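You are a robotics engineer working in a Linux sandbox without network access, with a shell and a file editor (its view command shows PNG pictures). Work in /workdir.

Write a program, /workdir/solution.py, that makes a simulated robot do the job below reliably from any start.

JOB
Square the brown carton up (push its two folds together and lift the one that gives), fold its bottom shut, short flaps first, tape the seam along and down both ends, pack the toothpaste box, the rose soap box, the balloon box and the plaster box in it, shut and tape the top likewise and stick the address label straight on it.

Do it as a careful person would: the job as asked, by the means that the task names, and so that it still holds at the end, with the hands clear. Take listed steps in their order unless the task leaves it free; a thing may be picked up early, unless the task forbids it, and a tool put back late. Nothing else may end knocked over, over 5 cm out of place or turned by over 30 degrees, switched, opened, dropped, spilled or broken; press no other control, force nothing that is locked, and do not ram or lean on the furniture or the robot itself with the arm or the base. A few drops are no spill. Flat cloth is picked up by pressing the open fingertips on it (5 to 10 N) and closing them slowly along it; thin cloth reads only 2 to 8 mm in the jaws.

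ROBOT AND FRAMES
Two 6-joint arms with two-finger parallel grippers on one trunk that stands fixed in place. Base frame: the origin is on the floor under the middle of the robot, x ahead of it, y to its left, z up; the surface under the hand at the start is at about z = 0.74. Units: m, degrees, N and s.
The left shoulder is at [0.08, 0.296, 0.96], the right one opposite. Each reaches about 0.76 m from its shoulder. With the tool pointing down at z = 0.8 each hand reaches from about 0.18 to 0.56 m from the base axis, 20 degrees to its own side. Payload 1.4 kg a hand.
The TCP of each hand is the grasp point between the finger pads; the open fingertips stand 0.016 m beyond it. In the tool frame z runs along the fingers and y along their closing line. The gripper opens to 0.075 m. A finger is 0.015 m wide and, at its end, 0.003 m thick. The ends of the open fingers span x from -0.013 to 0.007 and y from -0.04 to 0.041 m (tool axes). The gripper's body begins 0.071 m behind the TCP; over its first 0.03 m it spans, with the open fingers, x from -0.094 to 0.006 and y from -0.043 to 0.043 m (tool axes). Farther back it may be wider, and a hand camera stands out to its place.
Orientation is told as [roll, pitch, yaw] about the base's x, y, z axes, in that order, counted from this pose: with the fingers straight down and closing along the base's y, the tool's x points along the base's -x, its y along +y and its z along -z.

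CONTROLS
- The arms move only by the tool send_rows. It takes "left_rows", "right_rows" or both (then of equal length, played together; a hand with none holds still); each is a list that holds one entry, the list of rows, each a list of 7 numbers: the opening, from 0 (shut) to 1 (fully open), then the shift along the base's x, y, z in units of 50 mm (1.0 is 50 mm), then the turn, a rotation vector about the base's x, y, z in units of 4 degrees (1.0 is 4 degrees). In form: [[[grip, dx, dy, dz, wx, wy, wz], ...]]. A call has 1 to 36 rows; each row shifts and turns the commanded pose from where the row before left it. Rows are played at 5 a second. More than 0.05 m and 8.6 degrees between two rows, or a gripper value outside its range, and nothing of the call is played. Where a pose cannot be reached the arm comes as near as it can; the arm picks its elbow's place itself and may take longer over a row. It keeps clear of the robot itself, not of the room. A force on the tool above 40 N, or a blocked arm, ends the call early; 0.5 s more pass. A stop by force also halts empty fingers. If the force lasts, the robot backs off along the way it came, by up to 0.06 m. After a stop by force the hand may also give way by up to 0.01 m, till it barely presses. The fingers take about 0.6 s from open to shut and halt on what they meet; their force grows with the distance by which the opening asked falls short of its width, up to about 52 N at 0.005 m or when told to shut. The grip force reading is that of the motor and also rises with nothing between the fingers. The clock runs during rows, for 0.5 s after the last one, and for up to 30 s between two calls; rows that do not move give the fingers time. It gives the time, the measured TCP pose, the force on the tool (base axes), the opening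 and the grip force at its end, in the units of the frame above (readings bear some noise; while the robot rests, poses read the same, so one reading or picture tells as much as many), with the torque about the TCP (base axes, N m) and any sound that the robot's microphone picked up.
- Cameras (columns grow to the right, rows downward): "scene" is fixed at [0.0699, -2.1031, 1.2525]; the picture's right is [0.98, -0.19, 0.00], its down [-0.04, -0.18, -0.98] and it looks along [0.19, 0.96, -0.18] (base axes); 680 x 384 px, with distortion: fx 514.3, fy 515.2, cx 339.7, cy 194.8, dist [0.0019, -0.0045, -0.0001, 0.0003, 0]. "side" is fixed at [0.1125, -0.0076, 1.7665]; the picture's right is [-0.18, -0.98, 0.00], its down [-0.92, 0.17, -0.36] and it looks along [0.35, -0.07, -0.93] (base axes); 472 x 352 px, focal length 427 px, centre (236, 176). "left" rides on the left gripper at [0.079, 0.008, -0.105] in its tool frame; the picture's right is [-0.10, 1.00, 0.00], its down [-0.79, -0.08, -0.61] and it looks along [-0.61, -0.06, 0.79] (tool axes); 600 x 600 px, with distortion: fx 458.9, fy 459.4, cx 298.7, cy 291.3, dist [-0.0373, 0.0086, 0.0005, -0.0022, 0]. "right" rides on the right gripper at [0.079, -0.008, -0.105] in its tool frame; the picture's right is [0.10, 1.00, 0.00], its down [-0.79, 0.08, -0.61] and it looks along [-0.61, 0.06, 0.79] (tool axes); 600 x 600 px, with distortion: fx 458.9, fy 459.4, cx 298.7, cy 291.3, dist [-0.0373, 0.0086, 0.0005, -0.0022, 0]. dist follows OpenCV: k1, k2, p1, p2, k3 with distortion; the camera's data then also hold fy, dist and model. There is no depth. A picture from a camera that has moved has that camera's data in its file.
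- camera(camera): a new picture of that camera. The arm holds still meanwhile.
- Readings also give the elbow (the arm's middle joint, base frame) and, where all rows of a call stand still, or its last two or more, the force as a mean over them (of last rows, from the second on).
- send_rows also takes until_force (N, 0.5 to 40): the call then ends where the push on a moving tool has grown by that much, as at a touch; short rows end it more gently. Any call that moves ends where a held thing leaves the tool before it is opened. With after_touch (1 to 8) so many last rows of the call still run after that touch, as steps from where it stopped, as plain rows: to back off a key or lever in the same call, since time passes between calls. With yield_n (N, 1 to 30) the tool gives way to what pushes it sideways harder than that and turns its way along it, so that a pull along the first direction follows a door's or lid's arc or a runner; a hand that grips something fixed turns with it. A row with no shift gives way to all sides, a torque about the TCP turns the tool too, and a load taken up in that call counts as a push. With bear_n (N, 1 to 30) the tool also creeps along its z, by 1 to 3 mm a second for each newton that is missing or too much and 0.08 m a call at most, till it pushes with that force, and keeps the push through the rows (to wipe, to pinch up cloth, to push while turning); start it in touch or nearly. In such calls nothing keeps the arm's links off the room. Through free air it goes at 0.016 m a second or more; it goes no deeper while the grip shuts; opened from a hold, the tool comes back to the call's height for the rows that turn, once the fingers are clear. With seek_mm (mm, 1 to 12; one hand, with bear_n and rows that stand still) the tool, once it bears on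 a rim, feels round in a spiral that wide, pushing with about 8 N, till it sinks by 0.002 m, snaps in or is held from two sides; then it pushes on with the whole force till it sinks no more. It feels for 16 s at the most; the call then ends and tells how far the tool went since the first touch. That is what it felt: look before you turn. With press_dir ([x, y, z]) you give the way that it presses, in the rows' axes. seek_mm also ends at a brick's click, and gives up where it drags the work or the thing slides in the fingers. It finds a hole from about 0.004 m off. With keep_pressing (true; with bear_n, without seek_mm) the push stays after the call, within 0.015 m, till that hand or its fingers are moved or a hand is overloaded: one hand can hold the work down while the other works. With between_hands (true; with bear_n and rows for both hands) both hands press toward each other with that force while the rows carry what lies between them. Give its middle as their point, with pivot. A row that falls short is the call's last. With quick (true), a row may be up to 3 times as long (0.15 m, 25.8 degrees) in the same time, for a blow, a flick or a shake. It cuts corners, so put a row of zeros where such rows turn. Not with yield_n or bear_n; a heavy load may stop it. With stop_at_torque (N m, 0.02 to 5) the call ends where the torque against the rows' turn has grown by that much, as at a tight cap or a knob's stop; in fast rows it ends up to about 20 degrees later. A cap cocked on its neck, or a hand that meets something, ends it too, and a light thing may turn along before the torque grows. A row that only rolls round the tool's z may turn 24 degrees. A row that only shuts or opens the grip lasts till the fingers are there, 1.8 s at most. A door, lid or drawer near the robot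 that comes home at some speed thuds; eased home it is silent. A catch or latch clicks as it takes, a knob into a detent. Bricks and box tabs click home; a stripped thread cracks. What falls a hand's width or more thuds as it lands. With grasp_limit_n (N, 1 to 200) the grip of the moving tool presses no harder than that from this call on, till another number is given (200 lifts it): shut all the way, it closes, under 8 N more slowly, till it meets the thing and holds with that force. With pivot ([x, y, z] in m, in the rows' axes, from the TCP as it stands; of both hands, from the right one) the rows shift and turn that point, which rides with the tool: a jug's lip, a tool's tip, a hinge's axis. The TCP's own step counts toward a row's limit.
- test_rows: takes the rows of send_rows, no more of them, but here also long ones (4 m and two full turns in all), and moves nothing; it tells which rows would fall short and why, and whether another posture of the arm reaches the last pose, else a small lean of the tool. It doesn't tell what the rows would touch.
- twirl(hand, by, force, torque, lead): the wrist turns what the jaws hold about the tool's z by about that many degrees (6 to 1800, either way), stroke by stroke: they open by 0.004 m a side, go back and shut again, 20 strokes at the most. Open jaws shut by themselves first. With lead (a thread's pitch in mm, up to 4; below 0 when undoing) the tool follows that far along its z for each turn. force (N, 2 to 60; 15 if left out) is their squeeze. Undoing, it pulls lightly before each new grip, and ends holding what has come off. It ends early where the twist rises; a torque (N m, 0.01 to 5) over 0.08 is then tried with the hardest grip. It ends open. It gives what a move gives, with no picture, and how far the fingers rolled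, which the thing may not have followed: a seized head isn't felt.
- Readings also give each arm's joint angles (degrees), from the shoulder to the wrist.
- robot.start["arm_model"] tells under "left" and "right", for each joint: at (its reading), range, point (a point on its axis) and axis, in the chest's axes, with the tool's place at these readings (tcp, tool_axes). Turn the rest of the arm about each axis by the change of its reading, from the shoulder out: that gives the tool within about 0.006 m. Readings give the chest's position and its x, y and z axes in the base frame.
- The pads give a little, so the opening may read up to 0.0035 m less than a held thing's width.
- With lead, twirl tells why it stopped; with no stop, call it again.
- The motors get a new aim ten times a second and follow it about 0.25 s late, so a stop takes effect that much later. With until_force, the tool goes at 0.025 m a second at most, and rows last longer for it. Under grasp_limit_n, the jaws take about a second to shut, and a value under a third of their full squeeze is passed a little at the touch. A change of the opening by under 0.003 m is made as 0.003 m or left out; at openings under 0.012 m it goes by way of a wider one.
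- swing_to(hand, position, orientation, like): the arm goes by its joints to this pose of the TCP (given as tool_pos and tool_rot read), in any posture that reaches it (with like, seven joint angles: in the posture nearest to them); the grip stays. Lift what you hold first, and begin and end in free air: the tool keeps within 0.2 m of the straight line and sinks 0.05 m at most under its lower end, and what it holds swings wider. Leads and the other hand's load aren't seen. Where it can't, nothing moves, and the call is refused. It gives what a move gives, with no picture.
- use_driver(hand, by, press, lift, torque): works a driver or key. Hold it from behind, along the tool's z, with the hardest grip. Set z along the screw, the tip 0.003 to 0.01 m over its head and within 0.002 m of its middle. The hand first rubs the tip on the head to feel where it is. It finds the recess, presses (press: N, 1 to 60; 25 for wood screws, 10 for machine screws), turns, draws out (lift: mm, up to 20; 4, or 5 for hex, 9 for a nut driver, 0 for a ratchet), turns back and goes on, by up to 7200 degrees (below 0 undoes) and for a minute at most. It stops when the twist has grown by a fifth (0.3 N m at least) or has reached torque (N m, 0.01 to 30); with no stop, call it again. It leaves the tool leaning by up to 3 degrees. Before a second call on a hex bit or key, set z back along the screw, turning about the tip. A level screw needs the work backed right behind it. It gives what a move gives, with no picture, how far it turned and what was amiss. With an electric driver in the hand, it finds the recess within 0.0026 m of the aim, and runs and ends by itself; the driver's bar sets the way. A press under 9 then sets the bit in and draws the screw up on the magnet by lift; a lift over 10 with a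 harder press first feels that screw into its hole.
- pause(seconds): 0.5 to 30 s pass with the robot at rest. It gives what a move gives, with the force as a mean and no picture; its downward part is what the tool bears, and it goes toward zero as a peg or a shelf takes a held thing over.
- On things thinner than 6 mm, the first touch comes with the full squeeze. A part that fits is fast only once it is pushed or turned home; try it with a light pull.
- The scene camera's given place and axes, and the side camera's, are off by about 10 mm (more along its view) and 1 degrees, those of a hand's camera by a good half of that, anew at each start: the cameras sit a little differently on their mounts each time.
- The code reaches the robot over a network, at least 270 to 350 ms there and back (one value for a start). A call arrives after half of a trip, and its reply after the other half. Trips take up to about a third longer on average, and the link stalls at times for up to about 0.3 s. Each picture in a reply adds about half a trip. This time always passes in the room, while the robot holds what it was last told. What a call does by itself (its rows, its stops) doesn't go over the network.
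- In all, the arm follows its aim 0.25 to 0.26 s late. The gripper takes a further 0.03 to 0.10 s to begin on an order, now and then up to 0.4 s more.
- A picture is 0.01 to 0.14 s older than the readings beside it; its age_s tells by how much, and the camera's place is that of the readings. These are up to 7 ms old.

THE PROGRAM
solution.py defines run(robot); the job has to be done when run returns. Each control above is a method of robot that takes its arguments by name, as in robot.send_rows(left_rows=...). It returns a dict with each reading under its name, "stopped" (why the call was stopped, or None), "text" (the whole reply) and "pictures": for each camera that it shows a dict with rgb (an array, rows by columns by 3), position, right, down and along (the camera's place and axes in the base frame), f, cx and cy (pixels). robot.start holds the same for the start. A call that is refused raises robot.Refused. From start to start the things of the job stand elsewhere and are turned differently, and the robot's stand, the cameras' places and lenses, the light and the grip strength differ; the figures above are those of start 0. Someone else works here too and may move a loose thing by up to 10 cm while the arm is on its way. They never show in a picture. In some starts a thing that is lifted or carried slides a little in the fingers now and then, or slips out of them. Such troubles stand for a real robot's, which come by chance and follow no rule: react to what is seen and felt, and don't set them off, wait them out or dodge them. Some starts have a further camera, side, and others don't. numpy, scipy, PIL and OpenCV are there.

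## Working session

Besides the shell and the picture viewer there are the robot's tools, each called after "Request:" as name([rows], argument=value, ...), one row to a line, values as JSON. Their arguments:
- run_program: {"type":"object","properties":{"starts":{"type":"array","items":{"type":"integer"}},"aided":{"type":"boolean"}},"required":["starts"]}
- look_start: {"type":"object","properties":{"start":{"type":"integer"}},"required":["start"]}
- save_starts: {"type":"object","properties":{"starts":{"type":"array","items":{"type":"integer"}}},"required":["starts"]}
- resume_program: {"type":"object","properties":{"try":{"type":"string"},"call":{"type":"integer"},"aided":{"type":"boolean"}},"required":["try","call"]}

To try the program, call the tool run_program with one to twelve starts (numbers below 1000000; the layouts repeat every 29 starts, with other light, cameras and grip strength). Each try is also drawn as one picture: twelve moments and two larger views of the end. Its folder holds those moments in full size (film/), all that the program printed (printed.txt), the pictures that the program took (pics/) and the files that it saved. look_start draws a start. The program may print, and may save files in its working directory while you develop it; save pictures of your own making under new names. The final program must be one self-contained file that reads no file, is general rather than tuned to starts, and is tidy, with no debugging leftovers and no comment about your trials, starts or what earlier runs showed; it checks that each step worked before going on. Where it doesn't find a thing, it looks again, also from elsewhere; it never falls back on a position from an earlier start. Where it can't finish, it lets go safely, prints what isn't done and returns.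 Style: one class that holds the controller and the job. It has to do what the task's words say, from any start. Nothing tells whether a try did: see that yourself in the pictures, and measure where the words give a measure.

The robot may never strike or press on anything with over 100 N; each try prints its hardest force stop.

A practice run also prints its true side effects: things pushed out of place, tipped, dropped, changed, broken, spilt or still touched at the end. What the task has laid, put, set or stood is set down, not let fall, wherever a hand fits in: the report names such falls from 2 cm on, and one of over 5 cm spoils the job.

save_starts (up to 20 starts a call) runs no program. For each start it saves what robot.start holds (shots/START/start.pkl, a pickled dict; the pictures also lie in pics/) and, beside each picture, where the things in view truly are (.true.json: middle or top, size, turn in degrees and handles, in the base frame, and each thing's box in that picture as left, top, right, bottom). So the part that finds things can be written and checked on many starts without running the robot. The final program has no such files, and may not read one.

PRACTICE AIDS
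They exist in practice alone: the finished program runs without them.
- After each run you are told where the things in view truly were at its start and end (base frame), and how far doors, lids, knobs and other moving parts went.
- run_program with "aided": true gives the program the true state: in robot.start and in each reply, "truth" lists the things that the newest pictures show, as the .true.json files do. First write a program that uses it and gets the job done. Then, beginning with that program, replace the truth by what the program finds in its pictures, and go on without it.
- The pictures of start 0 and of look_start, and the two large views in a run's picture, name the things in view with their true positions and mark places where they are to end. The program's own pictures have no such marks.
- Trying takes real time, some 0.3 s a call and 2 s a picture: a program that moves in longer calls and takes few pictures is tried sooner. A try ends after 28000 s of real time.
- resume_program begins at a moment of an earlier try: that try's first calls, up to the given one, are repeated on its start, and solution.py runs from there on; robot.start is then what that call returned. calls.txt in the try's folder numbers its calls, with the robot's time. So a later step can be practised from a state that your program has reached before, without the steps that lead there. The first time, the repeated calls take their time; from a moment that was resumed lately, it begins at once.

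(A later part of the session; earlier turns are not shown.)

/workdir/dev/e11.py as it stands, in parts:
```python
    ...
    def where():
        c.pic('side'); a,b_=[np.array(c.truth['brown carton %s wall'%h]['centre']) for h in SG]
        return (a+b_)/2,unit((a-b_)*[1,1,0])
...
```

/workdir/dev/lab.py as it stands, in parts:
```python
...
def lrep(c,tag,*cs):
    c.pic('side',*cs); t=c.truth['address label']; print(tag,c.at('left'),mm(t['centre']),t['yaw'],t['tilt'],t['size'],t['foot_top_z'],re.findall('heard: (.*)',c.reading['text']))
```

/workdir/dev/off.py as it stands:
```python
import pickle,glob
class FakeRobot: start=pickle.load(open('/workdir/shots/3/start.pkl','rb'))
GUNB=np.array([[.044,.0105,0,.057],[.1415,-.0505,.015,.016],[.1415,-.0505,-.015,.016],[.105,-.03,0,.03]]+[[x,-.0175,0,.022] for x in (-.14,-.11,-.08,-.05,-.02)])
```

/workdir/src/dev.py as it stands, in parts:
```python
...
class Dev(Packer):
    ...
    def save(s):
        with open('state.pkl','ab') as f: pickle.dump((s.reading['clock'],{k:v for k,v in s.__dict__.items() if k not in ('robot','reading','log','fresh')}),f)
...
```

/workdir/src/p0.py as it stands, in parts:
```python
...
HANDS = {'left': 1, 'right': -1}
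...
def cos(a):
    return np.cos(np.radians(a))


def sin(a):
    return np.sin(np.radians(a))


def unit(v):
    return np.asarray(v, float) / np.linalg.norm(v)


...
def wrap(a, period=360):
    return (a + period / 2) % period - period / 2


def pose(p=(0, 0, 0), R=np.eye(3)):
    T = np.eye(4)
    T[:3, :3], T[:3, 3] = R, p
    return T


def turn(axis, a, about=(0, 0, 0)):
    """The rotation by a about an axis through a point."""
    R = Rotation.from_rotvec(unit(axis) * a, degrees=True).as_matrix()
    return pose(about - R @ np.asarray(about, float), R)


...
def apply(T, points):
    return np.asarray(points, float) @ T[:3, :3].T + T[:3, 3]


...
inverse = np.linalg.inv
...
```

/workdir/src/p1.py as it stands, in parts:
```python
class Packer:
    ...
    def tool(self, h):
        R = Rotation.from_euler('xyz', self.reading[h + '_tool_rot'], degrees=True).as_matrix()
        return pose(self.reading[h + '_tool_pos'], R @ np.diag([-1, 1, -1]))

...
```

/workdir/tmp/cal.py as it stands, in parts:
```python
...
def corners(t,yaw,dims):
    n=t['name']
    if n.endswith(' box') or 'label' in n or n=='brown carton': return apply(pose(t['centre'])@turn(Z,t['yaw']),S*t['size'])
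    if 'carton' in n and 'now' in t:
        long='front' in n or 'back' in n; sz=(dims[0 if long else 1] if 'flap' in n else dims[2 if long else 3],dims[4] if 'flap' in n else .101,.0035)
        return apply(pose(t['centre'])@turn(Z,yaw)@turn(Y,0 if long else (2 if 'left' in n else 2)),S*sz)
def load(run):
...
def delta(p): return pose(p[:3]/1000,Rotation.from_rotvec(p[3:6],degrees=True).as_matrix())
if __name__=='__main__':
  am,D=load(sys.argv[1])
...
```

View /workdir/tmp/m.png

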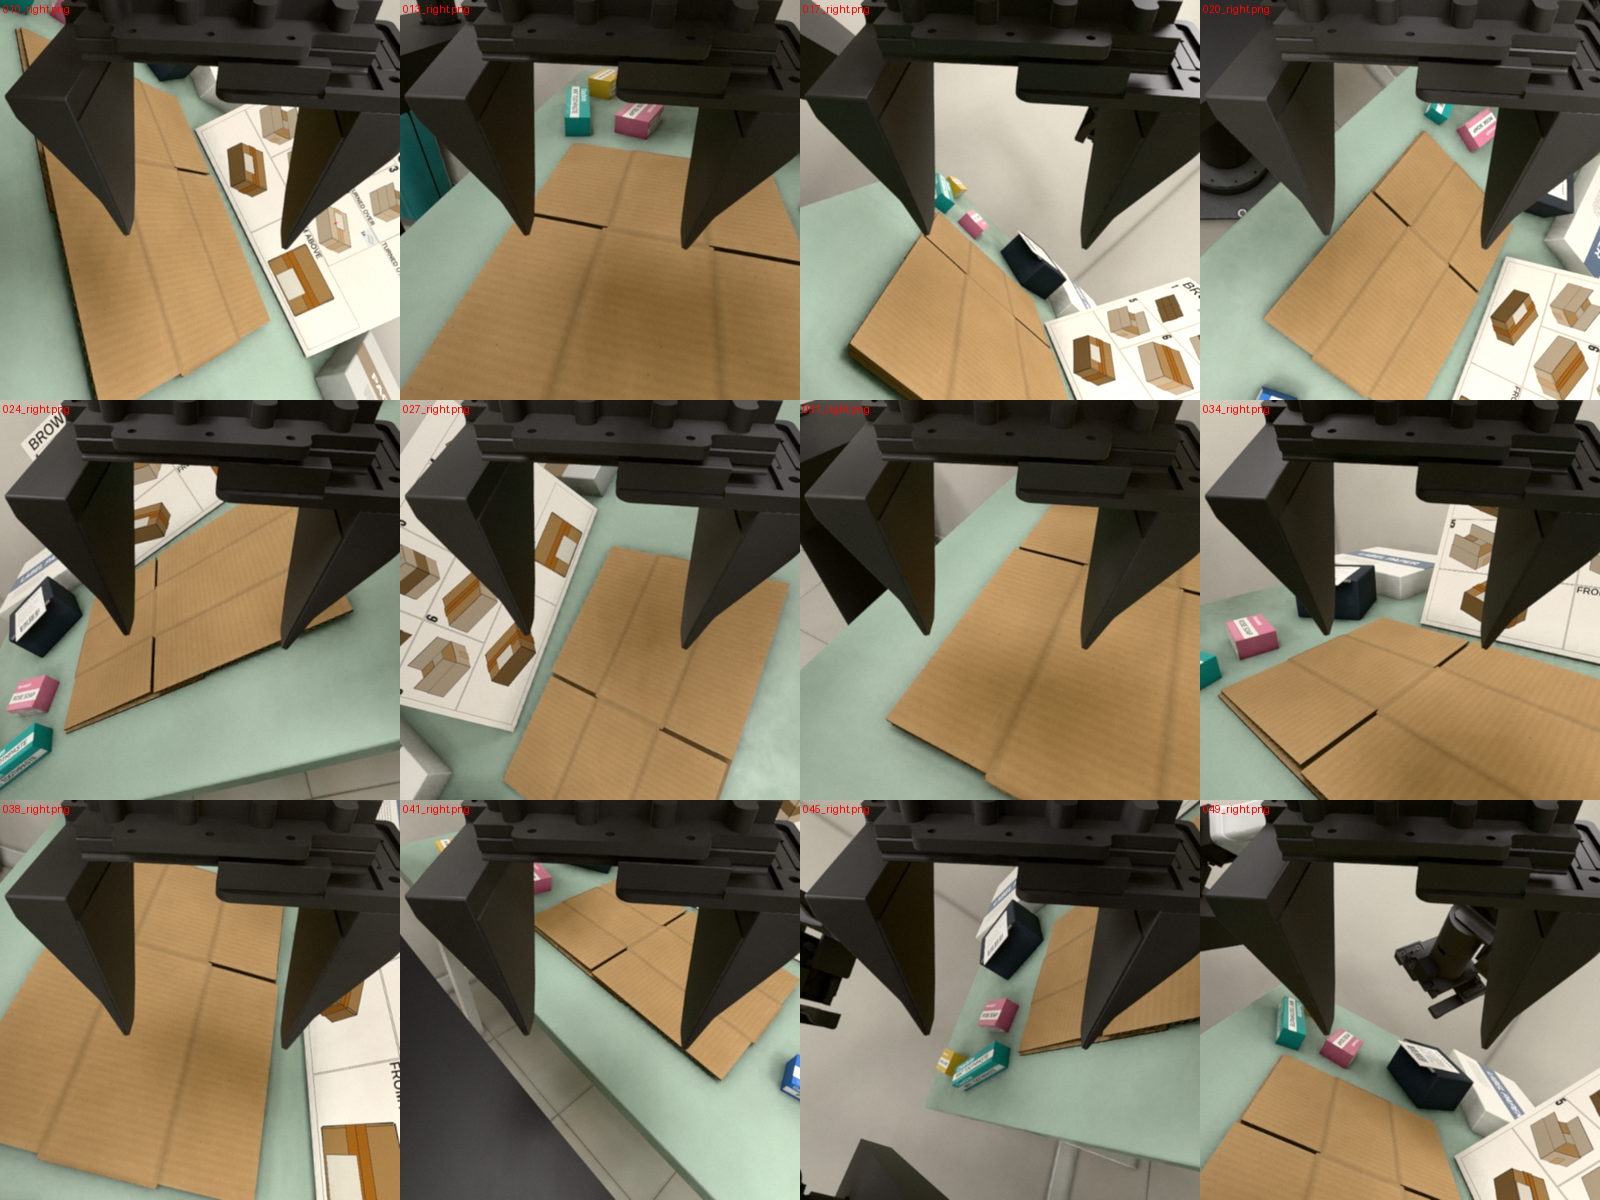

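```bash
cd /workdir; mkdir -p v; cat > v/vis.py <<'EOF'
from types import SimpleNamespace
COLOURS = {'teal': (181, 22, 0.35, 9), 'pink': (18, 32, 0.2, 9), 'yellow': (-82, 11, 0.5, 9), 'blue': (132, 26, 0.3, 9),
           'brown': (-57, 17, 0.24, 1.5), 'orange': (-68, 12, 0.75, 9), 'green': (214, 40, 0.06, 0.33), 'white': (0, 180, 0, 0.075)}
CUBE_EDGES = [np.roll([[a, b, -0.5], [a, b, 0.5]], k, 1) for k in range(3) for a in (-0.5, 0.5) for b in (-0.5, 0.5)]


def block(T, size, at=(0, 0, 0)):
    """A cuboid, as the map from the unit cube."""
    return T @ pose(at, np.diag(size))


def chroma(rgb):
    logs = np.log(rgb + 4)
    return logs[..., ::2] - logs[..., 1:2]


def develop(picture):
    """A picture made ready for measuring; the green table sets its white balance."""
    rgb = cv2.GaussianBlur(np.asarray(picture['rgb'], np.float32), (0, 0), 0.7)
    c = chroma(rgb[::4, ::4])
    table = c[(np.abs(c.sum(-1) + 0.26) < 0.13) & (np.abs(c[..., 0] - c[..., 1]) < 0.16) & (rgb[::4, ::4, 1] > 90)]
    white = (np.median(table, 0) if len(table) > 500 else (-0.1, -0.12)) + np.array([0.12, 0.08])
    c = chroma(cv2.GaussianBlur(rgb, (0, 0), 0.8)) - white
    hue, strength, light = np.degrees(np.arctan2(c[..., 1], c[..., 0])), np.linalg.norm(c, axis=-1), rgb.max(-1)
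    masks = {name: (np.abs(wrap(hue - mid)) < spread) & (low < strength) & (strength < high) & (light > (150 if name == 'white' else 55))
             for name, (mid, spread, low, high) in COLOURS.items()}
    masks['dark'] = (light < 95) & ~(masks['green'] & (light > 70)) & (strength < 0.45) | (light < 55)
    axes = Rotation.from_matrix(np.column_stack([picture[k] for k in ('right', 'down', 'along')])).as_matrix()
    return SimpleNamespace(rgb=rgb, masks=masks, camera=pose(picture['position'], axes), dist=picture.get('dist', np.zeros(5)),
                           f=np.array([picture['f'], picture.get('fy', picture['f'])]), centre=np.array([picture['cx'], picture['cy']]))


def project(view, points):
    """Pixels of points given in the camera's frame; far outside the picture for points that it cannot show."""
    xy = points[..., :2] / np.maximum(points[..., 2:], 1e-3)
    x, y, r2 = xy[..., :1], xy[..., 1:], (xy * xy).sum(-1, keepdims=True)
    k1, k2, p1, p2, k3 = view.dist
    bent = xy * (1 + r2 * (k1 + r2 * (k2 + r2 * k3)) + 2 * (p1 * y + p2 * x)) + r2 * (p2, p1)
    return np.where(r2 < 1.2, bent * view.f + view.centre, -99).astype(np.float32)


def sample(image, pixels, outside=0):
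    return cv2.remap(image.astype(np.float32, copy=False), pixels, None, cv2.INTER_LINEAR, borderValue=(outside,) * 3)


def hidden(points, blocks):
    """Which of the rays from the origin through these points meet a block."""
    into = inverse(blocks)
    along = np.einsum('kij,nj->nki', into[:, :3, :3], points) + 1e-12
    ends = (np.array([-0.5, 0.5])[:, None, None, None] - into[:, :3, 3]) / along
    return (np.maximum(ends.min(0).max(-1), 0) < ends.max(0).min(-1)).any(1)


def edges(view, blocks, colour, radius):
    """Matches the outline of blocks (in the camera's frame) with the border of a colour, within `radius` pixels.

    Returns for each match the block, the place on it, and the normal of the plane of sight that it should lie in.
    """
    found = []
    for i, (B, eye) in enumerate(zip(blocks, inverse(blocks)[:, :3, 3])):
        for ends in CUBE_EDGES:
            if (ends.sum(0) * eye > 0.5).sum() == 1:
                a, b = apply(B, ends)
                normal, n = unit(np.cross(a, b)), int(np.linalg.norm(b - a) / 0.006 + 0.5)
                found += [(i, *(ends[0] + (k + 0.5) / n * (ends[1] - ends[0])), *(normal * -np.sign(normal @ B[:3, 3]))) for k in range(n)]
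    found = np.reshape(found, (-1, 7))
    index, places, out = found[:, 0].astype(int), found[:, 1:4], found[:, 4:]
    rays = placed(blocks, index, places)
    rays /= np.linalg.norm(rays, axis=1, keepdims=True)
    keep = (project(view, rays) > 0).all(1) & ~hidden(rays + 2 * out / view.f[0], blocks)
    if not keep.any():
        return index[keep], places[keep], out[keep]
    index, places, out, rays = index[keep], places[keep], out[keep], rays[keep]
    steps = np.arange(-radius - 4, radius + 5)
    pixels = project(view, rays[:, None] + steps[:, None] * out[:, None] / view.f[0])
    own = sample(view.masks[colour], pixels)
    clear = 1 - sample(view.masks[colour] | view.masks['dark' if colour != 'white' else 'white'] | (view.masks['white'] & (colour != 'brown')), pixels, 1)
    fits = np.minimum(np.minimum(own[:, :-8], own[:, 1:-7]), np.minimum(clear[:, 7:-1], clear[:, 8:])) > 0.7
    nearest = np.argmin(np.where(fits, np.abs(steps[4:-4]), 1e3), 1)
    rows, rgb = np.arange(len(index)), sample(view.rgb, pixels)
    inside = own[rows[:, None], nearest[:, None] + np.arange(9)].sum(1)
    middle = np.clip(nearest + np.round(inside - 0.5).astype(int), 3, len(steps) - 4)
    window = rgb[rows[:, None], middle[:, None] + np.arange(-3, 4)]
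    jump = window[:, 0] - window[:, -1]
    share = np.einsum('nkc,nc->nk', window - window[:, -1:], jump) / ((jump * jump).sum(1, keepdims=True) + 1e-6)
    offset = steps[middle] - 3.5 + np.clip(share, 0, 1).sum(1)
    keep = fits.any(1)
    return index[keep], places[keep], (out - offset[:, None] / view.f[0] * rays)[keep]


def placed(blocks, index, places):
    return np.einsum('nij,nj->ni', blocks[index, :3, :3], places) + blocks[index, :3, 3]


def misses(blocks, matches):
    """By how much the matched places miss their planes of sight, in about pixels."""
    index, places, normals = matches
    points = placed(blocks, index, places)
    return 460 * (points * normals).sum(1) / np.linalg.norm(points, axis=1)
EOF
cat > v/base.py <<'EOF'
exec(''.join(open(f).read() for f in ('src/p0.py','src/p1.py','dev/off.py','v/vis.py')))
from PIL import Image
import sys,time
np.set_printoptions(suppress=True,linewidth=170,precision=2)
I4=np.eye(4)
SIZES={'toothpaste box':('teal',(.135,.038,.032)),'rose soap box':('pink',(.082,.054,.03)),'balloon box':('yellow',(.072,.048,.036)),'plaster box':('blue',(.078,.05,.026))}
def flat(d=np.zeros(8)):
    # frame: x = -u (truth yaw), origin on the table under the front wall's centre
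    def slab(x0,x1,w,z0,z1): 
        return block(pose(((x0+x1)/2,0,(z0+z1)/2))@turn(Y,-np.degrees((z1-z0)/(x1-x0))),(x1-x0,w,.004))
    return np.array([slab(-.121-d[0],.291+d[1],.102+d[2],.002,.002+.003),slab(-.121-d[0],.291+d[1],.102+d[2],.007+d[3],.012+d[4]),
        slab(-.118-d[5],.288+d[6],.272+d[7],.002,.005),slab(-.118-d[5],.288+d[6],.272+d[7],.007+d[3],.012+d[4])])
def delta(p): return pose(np.asarray(p[:3])/1000,Rotation.from_rotvec(p[3:6],degrees=True).as_matrix())
def undelta(T): return np.r_[T[:3,3]*1000,Rotation.from_matrix(T[:3,:3]).as_rotvec(degrees=True)]
def loadcal(run):
    am,data=pickle.load(open(f'runs/{run}/cal.pkl','rb'))
    fs=[f for f in sorted(glob.glob(f'runs/{run}/pics/*.png')) if ('left' in f or 'right' in f) and '/000_' not in f]
    T={}; V=[]
    for d,f in zip(data,fs):
        for t in d['truth']: T[t['name']]=t
        v=develop(dict(d['cam'],rgb=np.array(Image.open(f).convert('RGB')))); v.h=h=d['h']; v.file=f
        v.q=np.delete(d['reading'][h+'_joint angles'],2); v.goal=d['goal']
        R=Rotation.from_euler('xyz',d['reading'][h+'_tool_rot'],degrees=True).as_matrix(); v.tool=pose(d['reading'][h+'_tool_pos'],R@np.diag([-1,1,-1])); V.append(v)
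    return T,V
def draw(v,K,items,name=None,ms=None):
    im=np.clip(v.rgb,0,255).astype(np.uint8).copy()
    for i,blocks in enumerate(items):
        for B in inverse(K)@blocks:
            for e in CUBE_EDGES:
                P=project(v,apply(B,e[0]+np.linspace(0,1,12)[:,None]*(e[1]-e[0])))
                for a,b in zip(P,P[1:]):
                    if min(a.min(),b.min())>-90: cv2.line(im,tuple((a*16).astype(int)),tuple((b*16).astype(int)),(255,0,0),1,cv2.LINE_AA,4)
        if ms:
            P=placed(inverse(K)@blocks,*ms[i][:2]); P=P-ms[i][2]*(P*ms[i][2]).sum(1,keepdims=True)
            for p in project(v,P): cv2.circle(im,tuple((p*16).astype(int)),20,(0,0,255),-1,cv2.LINE_AA,4)
    if name: Image.fromarray(im).save(name)
    return im
PAL={'teal':(0,160,160),'pink':(255,100,180),'yellow':(255,255,0),'blue':(0,0,255),'brown':(150,100,50),'orange':(255,128,0),'green':(100,200,100),'white':(255,255,255),'dark':(0,0,0)}
def classes(v):
    im=np.full(v.rgb.shape,128,np.uint8)
    for k in ('green','dark','white','brown','teal','pink','yellow','blue','orange'): im[v.masks[k]]=PAL[k]
    return im
EOF
cat > v/t1.py <<'EOF'
exec(open('v/base.py').read())
ims=[]
for run,ids in (('062_start0',(0,3,15,26)),('062_start3',(2,7,11,20)),('062_start8',(1,5,12,21))):
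    t=time.time(); T,V=loadcal(run); print(time.time()-t)
    ims.append(np.hstack([cv2.resize(classes(V[i])[::-1,::-1],(400,400),interpolation=cv2.INTER_AREA) for i in ids]))
Image.fromarray(np.vstack(ims)).save('tmp/m.png')
EOF
python3 v/t1.py
```

```text
3.5663254261016846
3.589623212814331
3.2132928371429443
```

View /workdir/tmp/m.png

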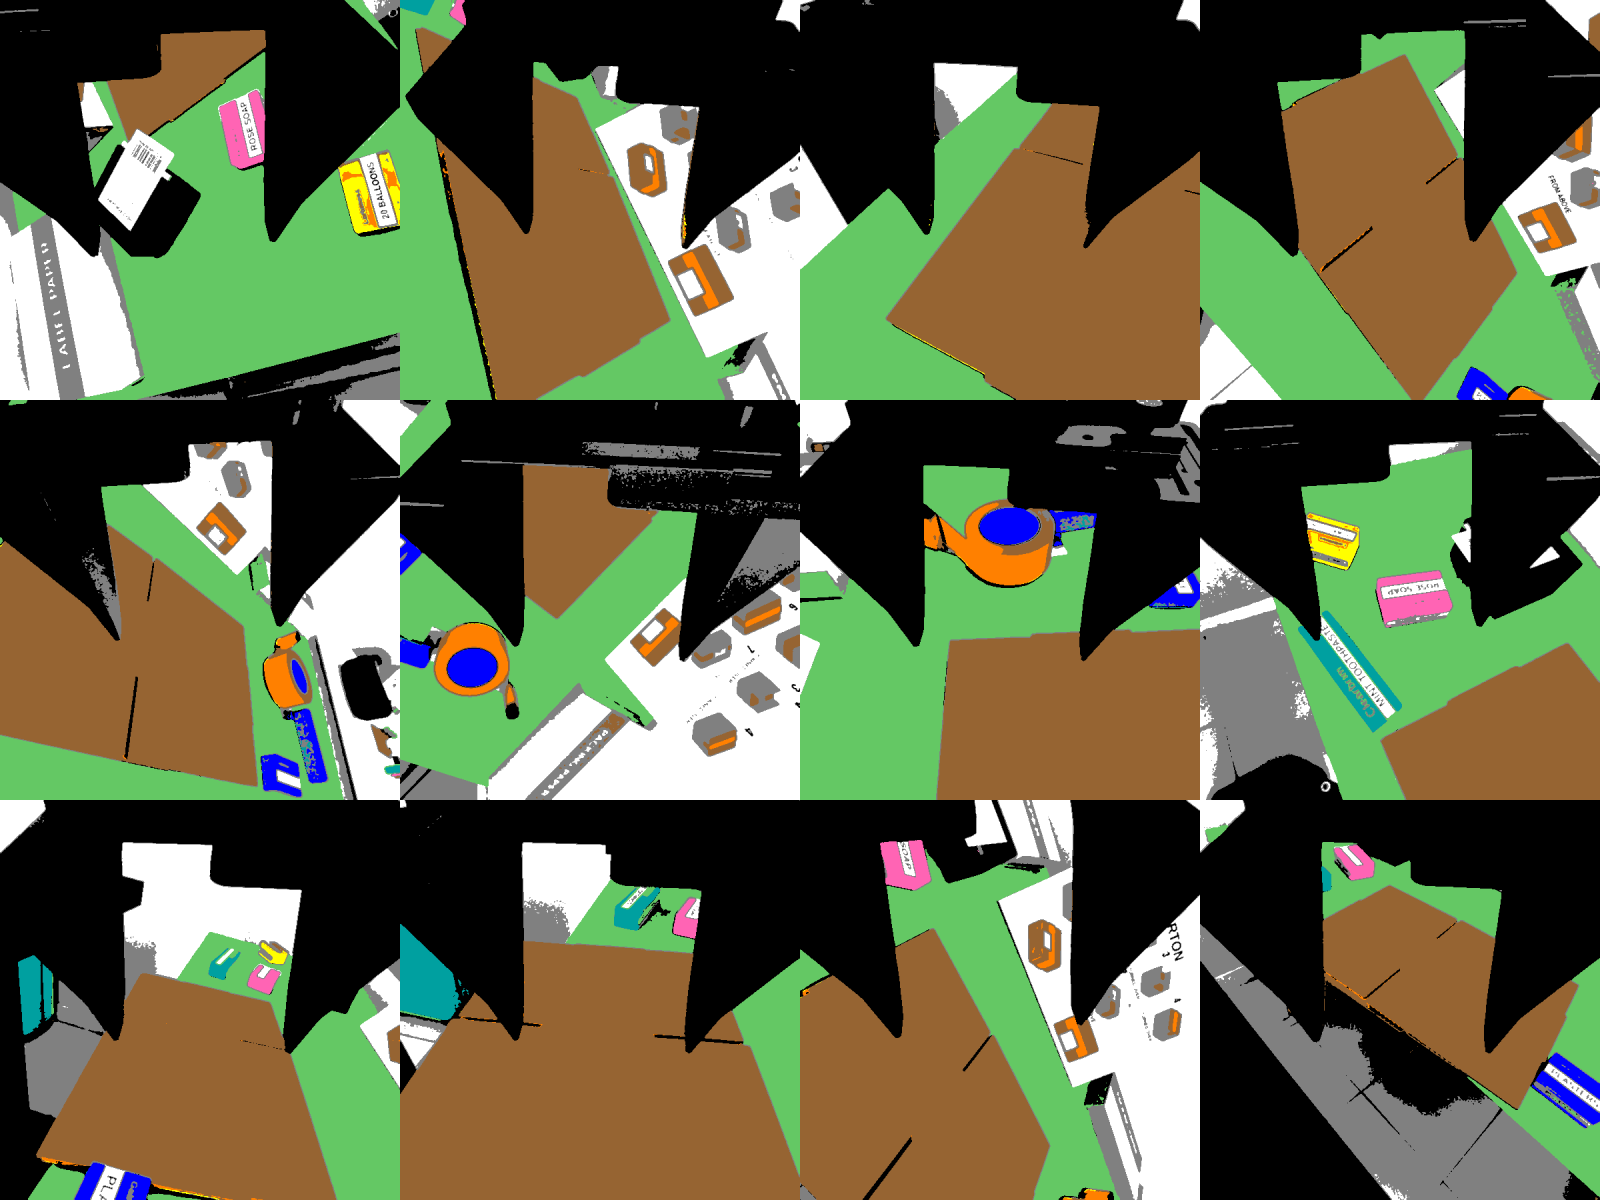

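```bash
cd /workdir; cat > v/t2.py <<'EOF'
exec(open('v/base.py').read())
def world(T):
    W=[]
    t=T['brown carton']; W.append(('brown',pose([*t['centre'][:2],.74])@turn(Z,t['yaw']),flat()))
    for n,(col,sz) in SIZES.items():
        if n in T: t=T[n]; W.append((col,pose(t['centre'])@turn(Z,t['yaw']),np.array([block(I4,sz)])))
    t=T['address label']; W.append(('white',pose(t['centre'])@turn(Z,t['yaw']),np.array([block(I4,(.076,.114,.0004))])))
    return W
def fitview(v,W,p0):
    M=inverse(v.tool)@v.camera; p=p0.copy()
    for rad in (60,40,25,15,8,4,4):
        Ki=inverse(v.tool@delta(p)@M); ms=[edges(v,Ki@P@B,col,rad if col!='white' else min(rad,4)) for col,P,B in W]
        def res(p):
            Ki=inverse(v.tool@delta(p)@M); return np.r_[np.concatenate([misses(Ki@P@B,m) for (col,P,B),m in zip(W,ms)]),(p-p0)/np.array([10,10,10,3,3,3])*(rad/2 if rad>4 else .3)]
        f=least_squares(res,p,loss='cauchy',f_scale=rad/4,x_scale=[3,3,3,1,1,1],max_nfev=10); p=f.x
    r=f.fun[:-6]; cov=np.linalg.inv(f.jac.T@f.jac+1e-6*np.eye(6))
    return p,ms,r,np.sqrt(np.diag(cov))
if __name__=='__main__':
  run=sys.argv[1]; T,V=loadcal(run); W=world(T); out=[]
  for h in HANDS:
    p0=np.zeros(6)
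    for it in range(2):
        R=[(v,*fitview(v,W,p0)) for v in V if v.h==h]
        good=[r for r in R if (np.abs(r[3])<1.5).sum()>80 and r[4][3:].max()<.25 and np.median(np.abs(r[3]))<.8]
        p0=np.median([r[1] for r in good],0)
    for v,p,ms,r,sd in good:
        print(h[0],np.round(v.q).astype(int),'err',np.round(p[:3]).astype(int),np.round(p[3:],1),'n',len(r),'med %.2f'%np.median(np.abs(r)),'sd %.1f %.2f'%(sd[:3].max(),sd[3:].max()))
    out+=[(V.index(v) if 0 else v.file,p) for v,p,*_ in R]
    ims=[draw(v,v.tool@delta(p)@inverse(v.tool)@v.camera,[P@B for _,P,B in W],ms=ms)[::-1,::-1] for v,p,ms,r,sd in good[:3]]
    Image.fromarray(np.hstack(ims)).save(f'tmp/m_{h}.png')
  pickle.dump(dict(out),open(f'tmp/fit_{run}.pkl','wb'))
EOF
time python3 v/t2.py 062_start0
```

```text
l [   0   -7  120   29  105 -102] err [-17 -14  -8] [-1.2  5.   2.4] n 176 med 0.54 sd 1.0 0.18
l [-18  -3 121  38  46  71] err [-6  6 14] [-0.3 -4.1  4.1] n 228 med 0.64 sd 0.9 0.19
l [  0  25 107  35  49  21] err [-3  1  9] [-3.5 -1.3  4.1] n 193 med 0.63 sd 0.4 0.10
l [ -6   8 105  64  70   5] err [-3 -7  9] [-4.9 -1.2  3.1] n 300 med 0.63 sd 0.8 0.19
l [-15  10 113  64  46 -51] err [-1 -5  8] [-2.1  3.2  3.8] n 303 med 0.62 sd 1.2 0.12
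l [ 13  -5 144  -5  51  74] err [-12  -6   9] [-1.6 -2.8  2.5] n 181 med 0.45 sd 1.1 0.19
l [-15  20  74  85  41  26] err [-3  2 15] [-3.9 -2.1  3.7] n 293 med 0.70 sd 1.2 0.22
l [ 18  15 114  30  42  33] err [-9 -2 10] [-3.7 -1.4  3.5] n 222 med 0.65 sd 2.3 0.18
l [ 14   7 107  60  35  91] err [-19  -4  11] [-1.3 -3.5  3.5] n 329 med 0.40 sd 2.2 0.25
l [ 17  10 112  35  43  80] err [-4 -5 14] [-2.1 -4.4  3.6] n 283 med 0.51 sd 1.0 0.15
l [-24   0 109  83  46 -94] err [ 7 -1  0] [1.6 3.5 4.2] n 351 med 0.68 sd 1.4 0.13
l [-1 21 79 76 24 86] err [-15   3  14] [-0.8 -4.2  3.7] n 429 med 0.46 sd 1.3 0.18
l [ 25   2  80  84  86 -53] err [-4  0 -4] [-2.   2.8  3.8] n 417 med 0.55 sd 1.6 0.23
l [ -15   31   76   70   65 -100] err [-7 -9  6] [1.  3.3 3.4] n 413 med 0.73 sd 0.4 0.08
l [ 6 11 90 65 50 30] err [-10  -7   6] [-4.3 -1.2  3.1] n 251 med 0.73 sd 1.9 0.22
l [ 55 -13 117  57 136 -15] err [-11  -6   1] [-4.6 -0.3  3. ] n 310 med 0.58 sd 1.5 0.23
l [ -4  18 115  45  42  77] err [-10   6  20] [-0.3 -6.1  5.6] n 213 med 0.34 sd 0.6 0.17
l [ -4  15 103  37  72 -99] err [-9 -9  4] [0.5 2.8 3.4] n 363 med 0.61 sd 0.4 0.11
r [ 45   5 127  27 132 -22] err [ 7  5 -9] [-0.5 -0.1  1.4] n 212 med 0.71 sd 1.0 0.16
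r [ -22   -5  147   12   36 -109] err [ 12   5 -18] [ 1.5 -0.7  0.6] n 333 med 0.73 sd 1.4 0.15
r [ 46 -11 106  62 120 -78] err [ 2 14 -8] [ 1.4 -0.5  1.4] n 401 med 0.75 sd 1.9 0.23
r [  0  -2 128  47  58  12] err [  0   2 -11] [-0.8  0.2  0. ] n 290 med 0.47 sd 0.9 0.12
r [ 25  10 117  23  80  -8] err [ 2  7 -5] [ 0.1 -0.4  0.5] n 240 med 0.61 sd 1.4 0.17
r [  9  18 115  57  36 -15] err [  3   8 -12] [ 0.6 -0.7 -0.2] n 289 med 0.59 sd 1.7 0.23
r [ 15  -1 123  18  62 -66] err [ -2  -2 -14] [ 0.   0.7 -0.2] n 331 med 0.58 sd 1.2 0.14
r [ 38  -2 117  52  73  41] err [ 4  3 -9] [-0.4 -0.2  0.2] n 210 med 0.36 sd 1.5 0.21
r [14 25 98 52 38 -8] err [  1   7 -11] [ 0.4 -0.1  0.2] n 331 med 0.61 sd 1.3 0.20
r [ 41 -14 140  20 136 -56] err [  7  10 -14] [ 0.6 -0.2  1.4] n 209 med 0.60 sd 1.6 0.23
r [  0  26 105  12  73 -98] err [  8   6 -10] [ 0.8 -0.3  1.4] n 162 med 0.64 sd 1.1 0.21
r [  5 -12 128  50  79 -96] err [ 8 10 -4] [ 2.2 -0.8  0.8] n 264 med 0.70 sd 2.4 0.21
real	0m22.762s
user	0m22.446s
sys	0m0.317s
```

View /workdir/tmp/m_left.png

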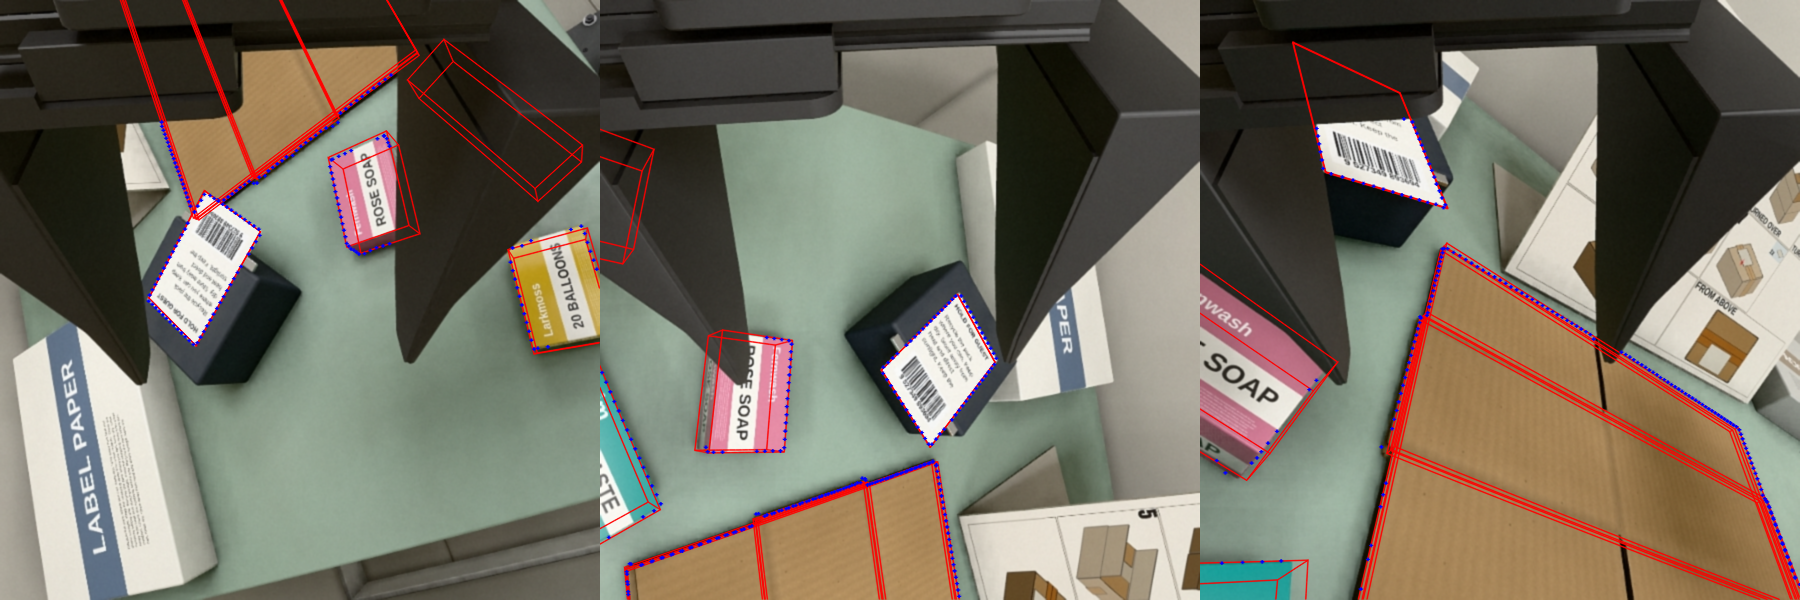

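```bash
cd /workdir; python3 v/t2.py 062_start3 >/dev/null & python3 v/t2.py 062_start8 > /dev/null; wait; cat > v/t3.py <<'EOF'
exec(open('v/t2.py').read().split("if __name__")[0])
run=sys.argv[1]; T,V=loadcal(run); W0=world(T); P=pickle.load(open(f'tmp/fit_{run}.pkl','rb')); nW=len(W0)
def wd(s):
    return [(col,Pz@pose((s[3*i]/1000,s[3*i+1]/1000,0))@turn(Z,s[3*i+2]),flat(s[3*nW:]/1000) if i==0 else B) for i,(col,Pz,B) in enumerate(W0)]
s=np.zeros(3*nW+8); prior=np.r_[np.tile([.4,.4,.3],nW),[3]*8]
for v in V: v.p=P[v.file]; v.M=inverse(v.tool)@v.camera
def res(v,p,W): Ki=inverse(v.tool@delta(p)@v.M); return np.concatenate([misses(Ki@Pz@B,m) for (col,Pz,B),m in zip(W,v.ms)])
for it in range(5):
    W=wd(s); Ws=[wd(s+.01*e) for e in np.eye(len(s))]; A=np.diag(1/prior**2)*10; b=-A@s; good=[]
    for v in V:
        Ki=inverse(v.tool@delta(v.p)@v.M); v.ms=[edges(v,Ki@Pz@B,col,3) for col,Pz,B in W]; r=res(v,v.p,W); v.ok=False
        if len(r)<60: continue
        w=1/np.sqrt(1+(r/.7)**2); Jp=np.array([(res(v,v.p+.01*e,W)-r)/.01*w for e in np.eye(6)]).T; Js=np.array([(res(v,v.p,Wk)-r)/.01*w for Wk in Ws]).T
        v.H=Jp.T@Jp; Hi=np.linalg.inv(v.H+np.diag([.01]*3+[.1]*3)); v.sd=np.sqrt(np.diag(Hi)); v.med=np.median(np.abs(r)); v.ok=v.sd[3:].max()<.3 and v.med<.9
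        if v.ok: A+=Js.T@Js-Js.T@Jp@Hi@Jp.T@Js; b-=Js.T@(r*w)-Js.T@Jp@Hi@Jp.T@(r*w); good.append((v,Hi,Jp,Js,r*w))
    ds=np.linalg.solve(A,b); s+=ds
    for v,Hi,Jp,Js,r in good: v.p=v.p-Hi@Jp.T@(r+Js@ds)
print(run,len(good),'med',np.median([v.med for v,*_ in good]),s[:3*nW],'dims',s[3*nW:])
pickle.dump([{k:getattr(v,k,None) for k in ('h','q','goal','tool','M','p','H','ok')} for v in V],open(f'tmp/q_{run}.pkl','wb'))
EOF
python3 v/t3.py 062_start0 & python3 v/t3.py 062_start3; wait; python3 v/t3.py 062_start8
```

```text
062_start3 24 med 0.5738835860556095 [ 0.08 -0.04  0.07 -0.07  0.02 -0.14 -0.08 -0.02 -0.01  0.08  0.03  0.01 -0.02 -0.01 -0.03 -0.1   0.05  0.02] dims [-0.66  1.13  0.07 -4.83 -3.91 -2.12  0.72  0.83]
062_start0 39 med 0.5586794555823674 [ 0.09 -0.07  0.53  0.05 -0.33  0.2  -0.12 -0.06  0.1  -0.13 -0.05  0.02 -0.2  -0.01  0.    0.44  0.31 -0.05] dims [-0.02  2.46 -0.38 -4.12 -5.74 -0.99  1.41  1.97]
062_start8 39 med 0.5314035180815833 [ 0.05 -0.31  0.47  0.15  0.32 -0.16 -0.07  0.03  0.09 -0.21  0.09 -0.02 -0.03  0.03  0.02  0.03 -0.04 -0.13] dims [-0.94  0.09  0.06 -4.36 -4.9  -1.97 -0.43  1.67]
```

```bash
cd /workdir; cat > v/t4.py <<'EOF'
exec(open('v/base.py').read())
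chain=Packer.chain
def grav(h,q):
    T,pts,ax=chain(h,q); 
    cm=[(pts[1]+pts[2])/2,(pts[2]+pts[3])/2,(pts[3]+pts[4])/2,apply(T,[-.035,0,-.11])]; m=[1.5,1.0,.4,.8]; first=[1,2,3,5]
    return np.array([sum(np.cross(c-pts[j],-9.8*mm*Z)@ax[j] for c,mm,f in zip(cm,m,first) if f>=j) for j in range(6)])
def load(run,h):
    D=[SimpleNamespace(**d) for d in pickle.load(open(f'tmp/q_{run}.pkl','rb')) if d['h']==h]; prev=None
    for d in D:
        d.dir=np.sign(d.q-prev) if prev is not None else np.zeros(6); prev=d.q; d.g=grav(h,d.q); d.track=d.goal-d.q
    D=[d for d in D if d.ok]
    for d in D:
        S=np.linalg.inv(d.H)*4+np.diag([.5,.5,.5,.05,.05,.05])**2; d.L=np.linalg.cholesky(np.linalg.inv(S)).T
    return D
def fit(D,h,terms,show=True):
    names=[]; pri=[]
    for t,(n,s) in terms.items(): names.append((t,len(pri),n)); pri+=list(np.broadcast_to(s,n))
    pri=np.array(pri,float)
    def pred(x,d):
        g={t:x[i:i+n] for t,i,n in names}; z=np.zeros(6)
        dq=g.get('off',z)+g.get('sag',z)*d.g+g.get('gsign',z)*np.tanh(d.g/.03)+g.get('dir',z)*d.dir+g.get('gain',z)*(d.q-[10,10,110,45,80,0])/57+g.get('sin',z)*sin(d.q)+g.get('cos',z)*cos(d.q)+g.get('track',z)*d.track
        B=pose((.06,.3*HANDS[h],.96)); T=B@delta(g.get('base',z))@inverse(B)@chain(h,d.q+dq)[0]
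        return undelta(inverse(chain(h,d.q)[0])@T@d.M@delta(g['mount'])@inverse(d.M))
    f=least_squares(lambda x: np.r_[np.concatenate([d.L@(pred(x,d)-d.p) for d in D]),x/pri],np.zeros(len(pri)),loss='soft_l1',f_scale=2)
    E=np.array([pred(f.x,d)-d.p for d in D]); r=f.fun[:-len(pri)]
    print(f"  {'+'.join(list(terms)[2:]):24s} chi {np.sqrt(np.mean(r**2)):.2f} cost {f.cost:.0f} med",np.median(np.abs(E),0))
    if show:
        for t,i,n in names: print('       ',t,f.x[i:i+n])
    return f,E
B0={'off':(6,3),'mount':(6,[6,6,6,.7,.7,.7])}
OPT={'sag':(6,[1,.5,.5,2,2,2]),'gsign':(6,1),'dir':(6,1),'gain':(6,2),'base':(6,[5,5,5,1,1,1]),'track':(6,1),'sin':(6,2),'cos':(6,2)}
if __name__=='__main__':
  for run in sys.argv[1:]:
    for h in HANDS:
        D=load(run,h); print(run,h,len(D)); fit(D,h,B0)
        for k in ('sag','gsign','dir','gain','base','track'): fit(D,h,dict(B0,**{k:OPT[k]}),False)
EOF
python3 v/t4.py 062_start0 > tmp/a & python3 v/t4.py 062_start8 >tmp/b; wait; cat tmp/a tmp/b
```

```text
062_start0 left 20
                           chi 2.89 cost 301 med [4.23 2.38 2.58 0.38 0.67 0.39]
        off [ 1.54  0.01  0.29 -0.57  4.14 -1.74]
        mount [-9.08  2.89  7.08 -0.44  0.04  0.34]
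  sag                      chi 2.59 cost 251 med [3.74 2.15 1.77 0.51 0.65 0.33]
  gsign                    chi 2.70 cost 268 med [3.83 2.2  2.11 0.47 0.67 0.33]
  dir                      chi 2.70 cost 264 med [3.62 2.33 2.66 0.33 0.64 0.32]
  gain                     chi 2.60 cost 254 med [3.29 3.04 1.69 0.44 0.73 0.28]
  base                     chi 2.04 cost 174 med [2.11 2.12 1.97 0.3  0.35 0.28]
  track                    chi 2.80 cost 288 med [4.5  2.52 2.59 0.37 0.69 0.4 ]
062_start0 right 19
                           chi 2.77 cost 278 med [2.89 4.4  2.93 0.57 0.41 0.28]
        off [-0.63  0.4   0.53 -1.24 -1.01  0.2 ]
        mount [  4.06   3.39 -14.4    0.23  -0.15  -0.25]
  sag                      chi 2.59 cost 254 med [2.89 4.08 2.5  0.51 0.41 0.14]
  gsign                    chi 2.64 cost 254 med [3.   3.93 2.78 0.53 0.43 0.12]
  dir                      chi 2.69 cost 264 med [3.01 4.34 2.94 0.6  0.36 0.34]
  gain                     chi 2.74 cost 275 med [2.77 4.33 2.86 0.57 0.38 0.28]
  base                     chi 1.66 cost 127 med [1.35 1.84 1.2  0.35 0.13 0.21]
  track                    chi 2.68 cost 261 med [2.76 4.82 2.74 0.57 0.41 0.29]
062_start8 left 24
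                           chi 1.95 cost 191 med [1.89 2.27 1.84 0.45 0.31 0.17]
        off [ 0.4   0.7  -0.75  0.61  1.15  3.78]
        mount [-4.06 -3.77  8.27 -0.64 -0.41 -0.49]
  sag                      chi 1.79 cost 164 med [1.54 2.15 2.   0.35 0.28 0.17]
  gsign                    chi 1.84 cost 174 med [1.88 2.26 1.67 0.4  0.3  0.17]
  dir                      chi 1.79 cost 168 med [1.61 2.26 1.93 0.4  0.27 0.15]
  gain                     chi 1.82 cost 167 med [1.43 2.04 1.93 0.33 0.28 0.16]
  base                     chi 1.79 cost 167 med [1.61 1.93 1.95 0.36 0.28 0.17]
  track                    chi 1.92 cost 184 med [1.94 2.23 1.83 0.43 0.31 0.15]
062_start8 right 15
                           chi 2.74 cost 199 med [1.9  3.95 2.14 0.49 0.4  0.22]
        off [-0.12  0.25  1.24 -2.01  0.6   1.46]
        mount [ 0.59  2.06 -0.69 -0.92 -0.02  0.03]
  sag                      chi 2.38 cost 165 med [1.37 3.21 3.02 0.56 0.49 0.14]
  gsign                    chi 2.52 cost 173 med [1.45 3.48 2.77 0.55 0.42 0.17]
  dir                      chi 2.67 cost 194 med [2.25 3.48 2.51 0.44 0.37 0.15]
  gain                     chi 2.63 cost 182 med [1.79 3.63 3.36 0.53 0.44 0.22]
  base                     chi 2.11 cost 134 med [2.12 1.08 1.82 0.17 0.18 0.16]
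  track                    chi 2.70 cost 197 med [2.25 3.59 2.12 0.44 0.44 0.22]
```

```bash
cd /workdir; cat > v/t5.py <<'EOF'
exec(open('v/t4.py').read().split("if __name__")[0])
B0['base']=OPT['base']
for run in sys.argv[1:]:
    for h in HANDS:
        D=load(run,h); print(run,h,len(D)); fit(D,h,B0)
        for k in ('sag','gsign','dir','gain'): fit(D,h,dict(B0,**{k:OPT[k]}),False)
        f,E=fit(D,h,dict(B0,**{k:OPT[k] for k in ('sag','gsign','dir')}),False); print('     sag',f.x[18:24],'gs',f.x[24:30],'dir',f.x[30:])
EOF
python3 v/t5.py 062_start0 > tmp/a & python3 v/t5.py 062_start8 >tmp/b; wait; cat tmp/a tmp/b
```

```text
062_start0 left 20
  base                     chi 2.04 cost 174 med [2.11 2.12 1.97 0.3  0.35 0.28]
        off [ 0.94 -0.26 -0.01  0.06  3.91 -2.02]
        mount [-6.74  3.09  4.88 -0.46 -0.08  0.31]
        base [ 0.54 -6.65 -2.37  0.67 -0.08 -0.1 ]
  base+sag                 chi 1.96 cost 162 med [2.41 2.29 2.04 0.31 0.39 0.26]
  base+gsign               chi 1.95 cost 158 med [2.4  2.05 1.96 0.28 0.34 0.26]
  base+dir                 chi 1.81 cost 144 med [2.07 1.85 1.96 0.3  0.37 0.21]
  base+gain                chi 1.97 cost 165 med [2.26 2.05 2.02 0.27 0.39 0.24]
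  base+sag+gsign+dir       chi 1.71 cost 128 med [2.14 1.73 1.56 0.28 0.37 0.24]
     sag [ 0.   -0.02  0.01  0.32  0.11 -0.37] gs [ 0.    0.07 -0.05  0.11  0.12  0.01] dir [-0.13 -0.01 -0.04 -0.02  0.    0.01]
062_start0 right 19
  base                     chi 1.66 cost 127 med [1.35 1.84 1.2  0.35 0.13 0.21]
        off [-0.1   0.41 -0.29 -0.36 -0.91  0.44]
        mount [  4.99   6.69 -11.72   0.63  -0.24  -0.3 ]
        base [ 0.09 -9.33 -9.18  0.87 -0.25 -0.01]
  base+sag                 chi 1.51 cost 109 med [1.43 2.64 1.41 0.34 0.14 0.17]
  base+gsign               chi 1.44 cost 99 med [1.15 2.27 1.47 0.3  0.09 0.17]
  base+dir                 chi 1.60 cost 120 med [1.24 1.92 1.34 0.36 0.17 0.19]
  base+gain                chi 1.52 cost 112 med [1.47 2.59 1.43 0.35 0.16 0.19]
  base+sag+gsign+dir       chi 1.28 cost 83 med [1.02 2.25 1.36 0.31 0.1  0.15]
     sag [ 0.    0.04 -0.02  0.46 -0.28 -0.39] gs [-0.    0.01 -0.04  0.09  0.33  0.04] dir [-0.06  0.03  0.08  0.01  0.01 -0.06]
062_start8 left 24
  base                     chi 1.79 cost 167 med [1.61 1.93 1.95 0.36 0.28 0.17]
        off [ 0.26  0.41 -0.46  0.42  0.88  3.85]
        mount [-3.5  -4.32  8.26 -0.69 -0.49 -0.48]
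        base [ 0.58 -0.91  2.13  0.46  0.2  -0.03]
  base+sag                 chi 1.64 cost 140 med [1.19 2.17 1.76 0.33 0.29 0.16]
  base+gsign               chi 1.66 cost 146 med [1.52 2.06 1.78 0.35 0.31 0.17]
  base+dir                 chi 1.64 cost 146 med [1.51 2.16 1.84 0.34 0.34 0.17]
  base+gain                chi 1.71 cost 150 med [1.33 2.05 1.89 0.34 0.31 0.19]
  base+sag+gsign+dir       chi 1.49 cost 121 med [1.31 2.29 1.96 0.33 0.33 0.17]
     sag [ 0.    0.02  0.03  0.46  0.88 -0.07] gs [ 0.    0.08 -0.08  0.08  0.03  0.09] dir [-0.09 -0.04 -0.02 -0.   -0.   -0.04]
062_start8 right 15
  base                     chi 2.11 cost 134 med [2.12 1.08 1.82 0.17 0.18 0.16]
        off [ 0.08  0.59 -0.78  0.06  0.74  1.46]
        mount [ 0.09  5.06  0.25 -0.52 -0.08 -0.  ]
        base [ -3.46  -3.78 -13.33   0.7   -0.6    0.01]
  base+sag                 chi 1.79 cost 103 med [1.4  0.93 1.64 0.16 0.22 0.16]
  base+gsign               chi 1.84 cost 107 med [1.65 1.29 1.79 0.24 0.16 0.16]
  base+dir                 chi 1.98 cost 123 med [2.15 1.07 1.8  0.17 0.19 0.14]
  base+gain                chi 1.86 cost 112 med [1.49 0.99 2.03 0.11 0.2  0.18]
  base+sag+gsign+dir       chi 1.68 cost 90 med [1.2  1.29 1.7  0.15 0.15 0.08]
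     sag [ 0.    0.05  0.12  0.8   0.05 -0.26] gs [ 0.   -0.   -0.09  0.05  0.15 -0.  ] dir [-0.09  0.03  0.06  0.03 -0.01 -0.11]
```

```bash
cd /workdir; python3 - <<'EOF'
from PIL import Image
L=[('062_start0','017_right',(0,330,300,600)),('062_start0','024_right',(60,330,360,600)),('062_start0','041_right',(300,200,600,470)),('062_start0','034_right',(0,330,300,600)),('062_start0','038_right',(150,330,450,600)),('062_start0','009_left',(0,330,300,600))]
W=Image.new('RGB',(1500,900))
for i,(r,n,b) in enumerate(L):
    W.paste(Image.open(f'runs/{r}/pics/{n}.png').rotate(180).crop(b).resize((500,450),Image.LANCZOS),(i%3*500,i//3*450))
W.save('tmp/m.png')
import pickle
am,D=pickle.load(open('runs/062_start0/cal.pkl','rb')); T={}
for d in D:
    for t in d['truth']: T[t['name']]=t
for n,t in sorted(T.items()):
    if 'carton' in n: print(n[13:],t.get('centre'),t.get('pivot'),t.get('now'))
EOF
```

```text
 [0.502, 0.022, 0.742] None None
back bottom flap [0.412, -0.15, 0.752] [0.455, -0.149, 0.752] 0.0
back top flap [0.599, -0.146, 0.752] [0.556, -0.147, 0.752] 0.0
back wall [0.505, -0.148, 0.752] [0.508, -0.268, 0.75] 178.0
front bottom flap [0.408, 0.02, 0.742] [0.451, 0.021, 0.742] 0.0
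front top flap [0.595, 0.024, 0.742] [0.552, 0.023, 0.742] 0.0
inside None None None
left bottom flap [0.411, 0.055, 0.749] [0.454, 0.056, 0.749] 0.0
left top flap [0.591, 0.059, 0.749] [0.548, 0.058, 0.749] 0.0
left wall [0.501, 0.057, 0.749] [0.503, -0.028, 0.75] 2.0
right bottom flap [0.416, -0.185, 0.745] [0.46, -0.184, 0.745] -0.0
right top flap [0.596, -0.181, 0.745] [0.553, -0.182, 0.745] -0.0
right wall [0.506, -0.183, 0.745] [0.504, -0.098, 0.743] 2.0
```

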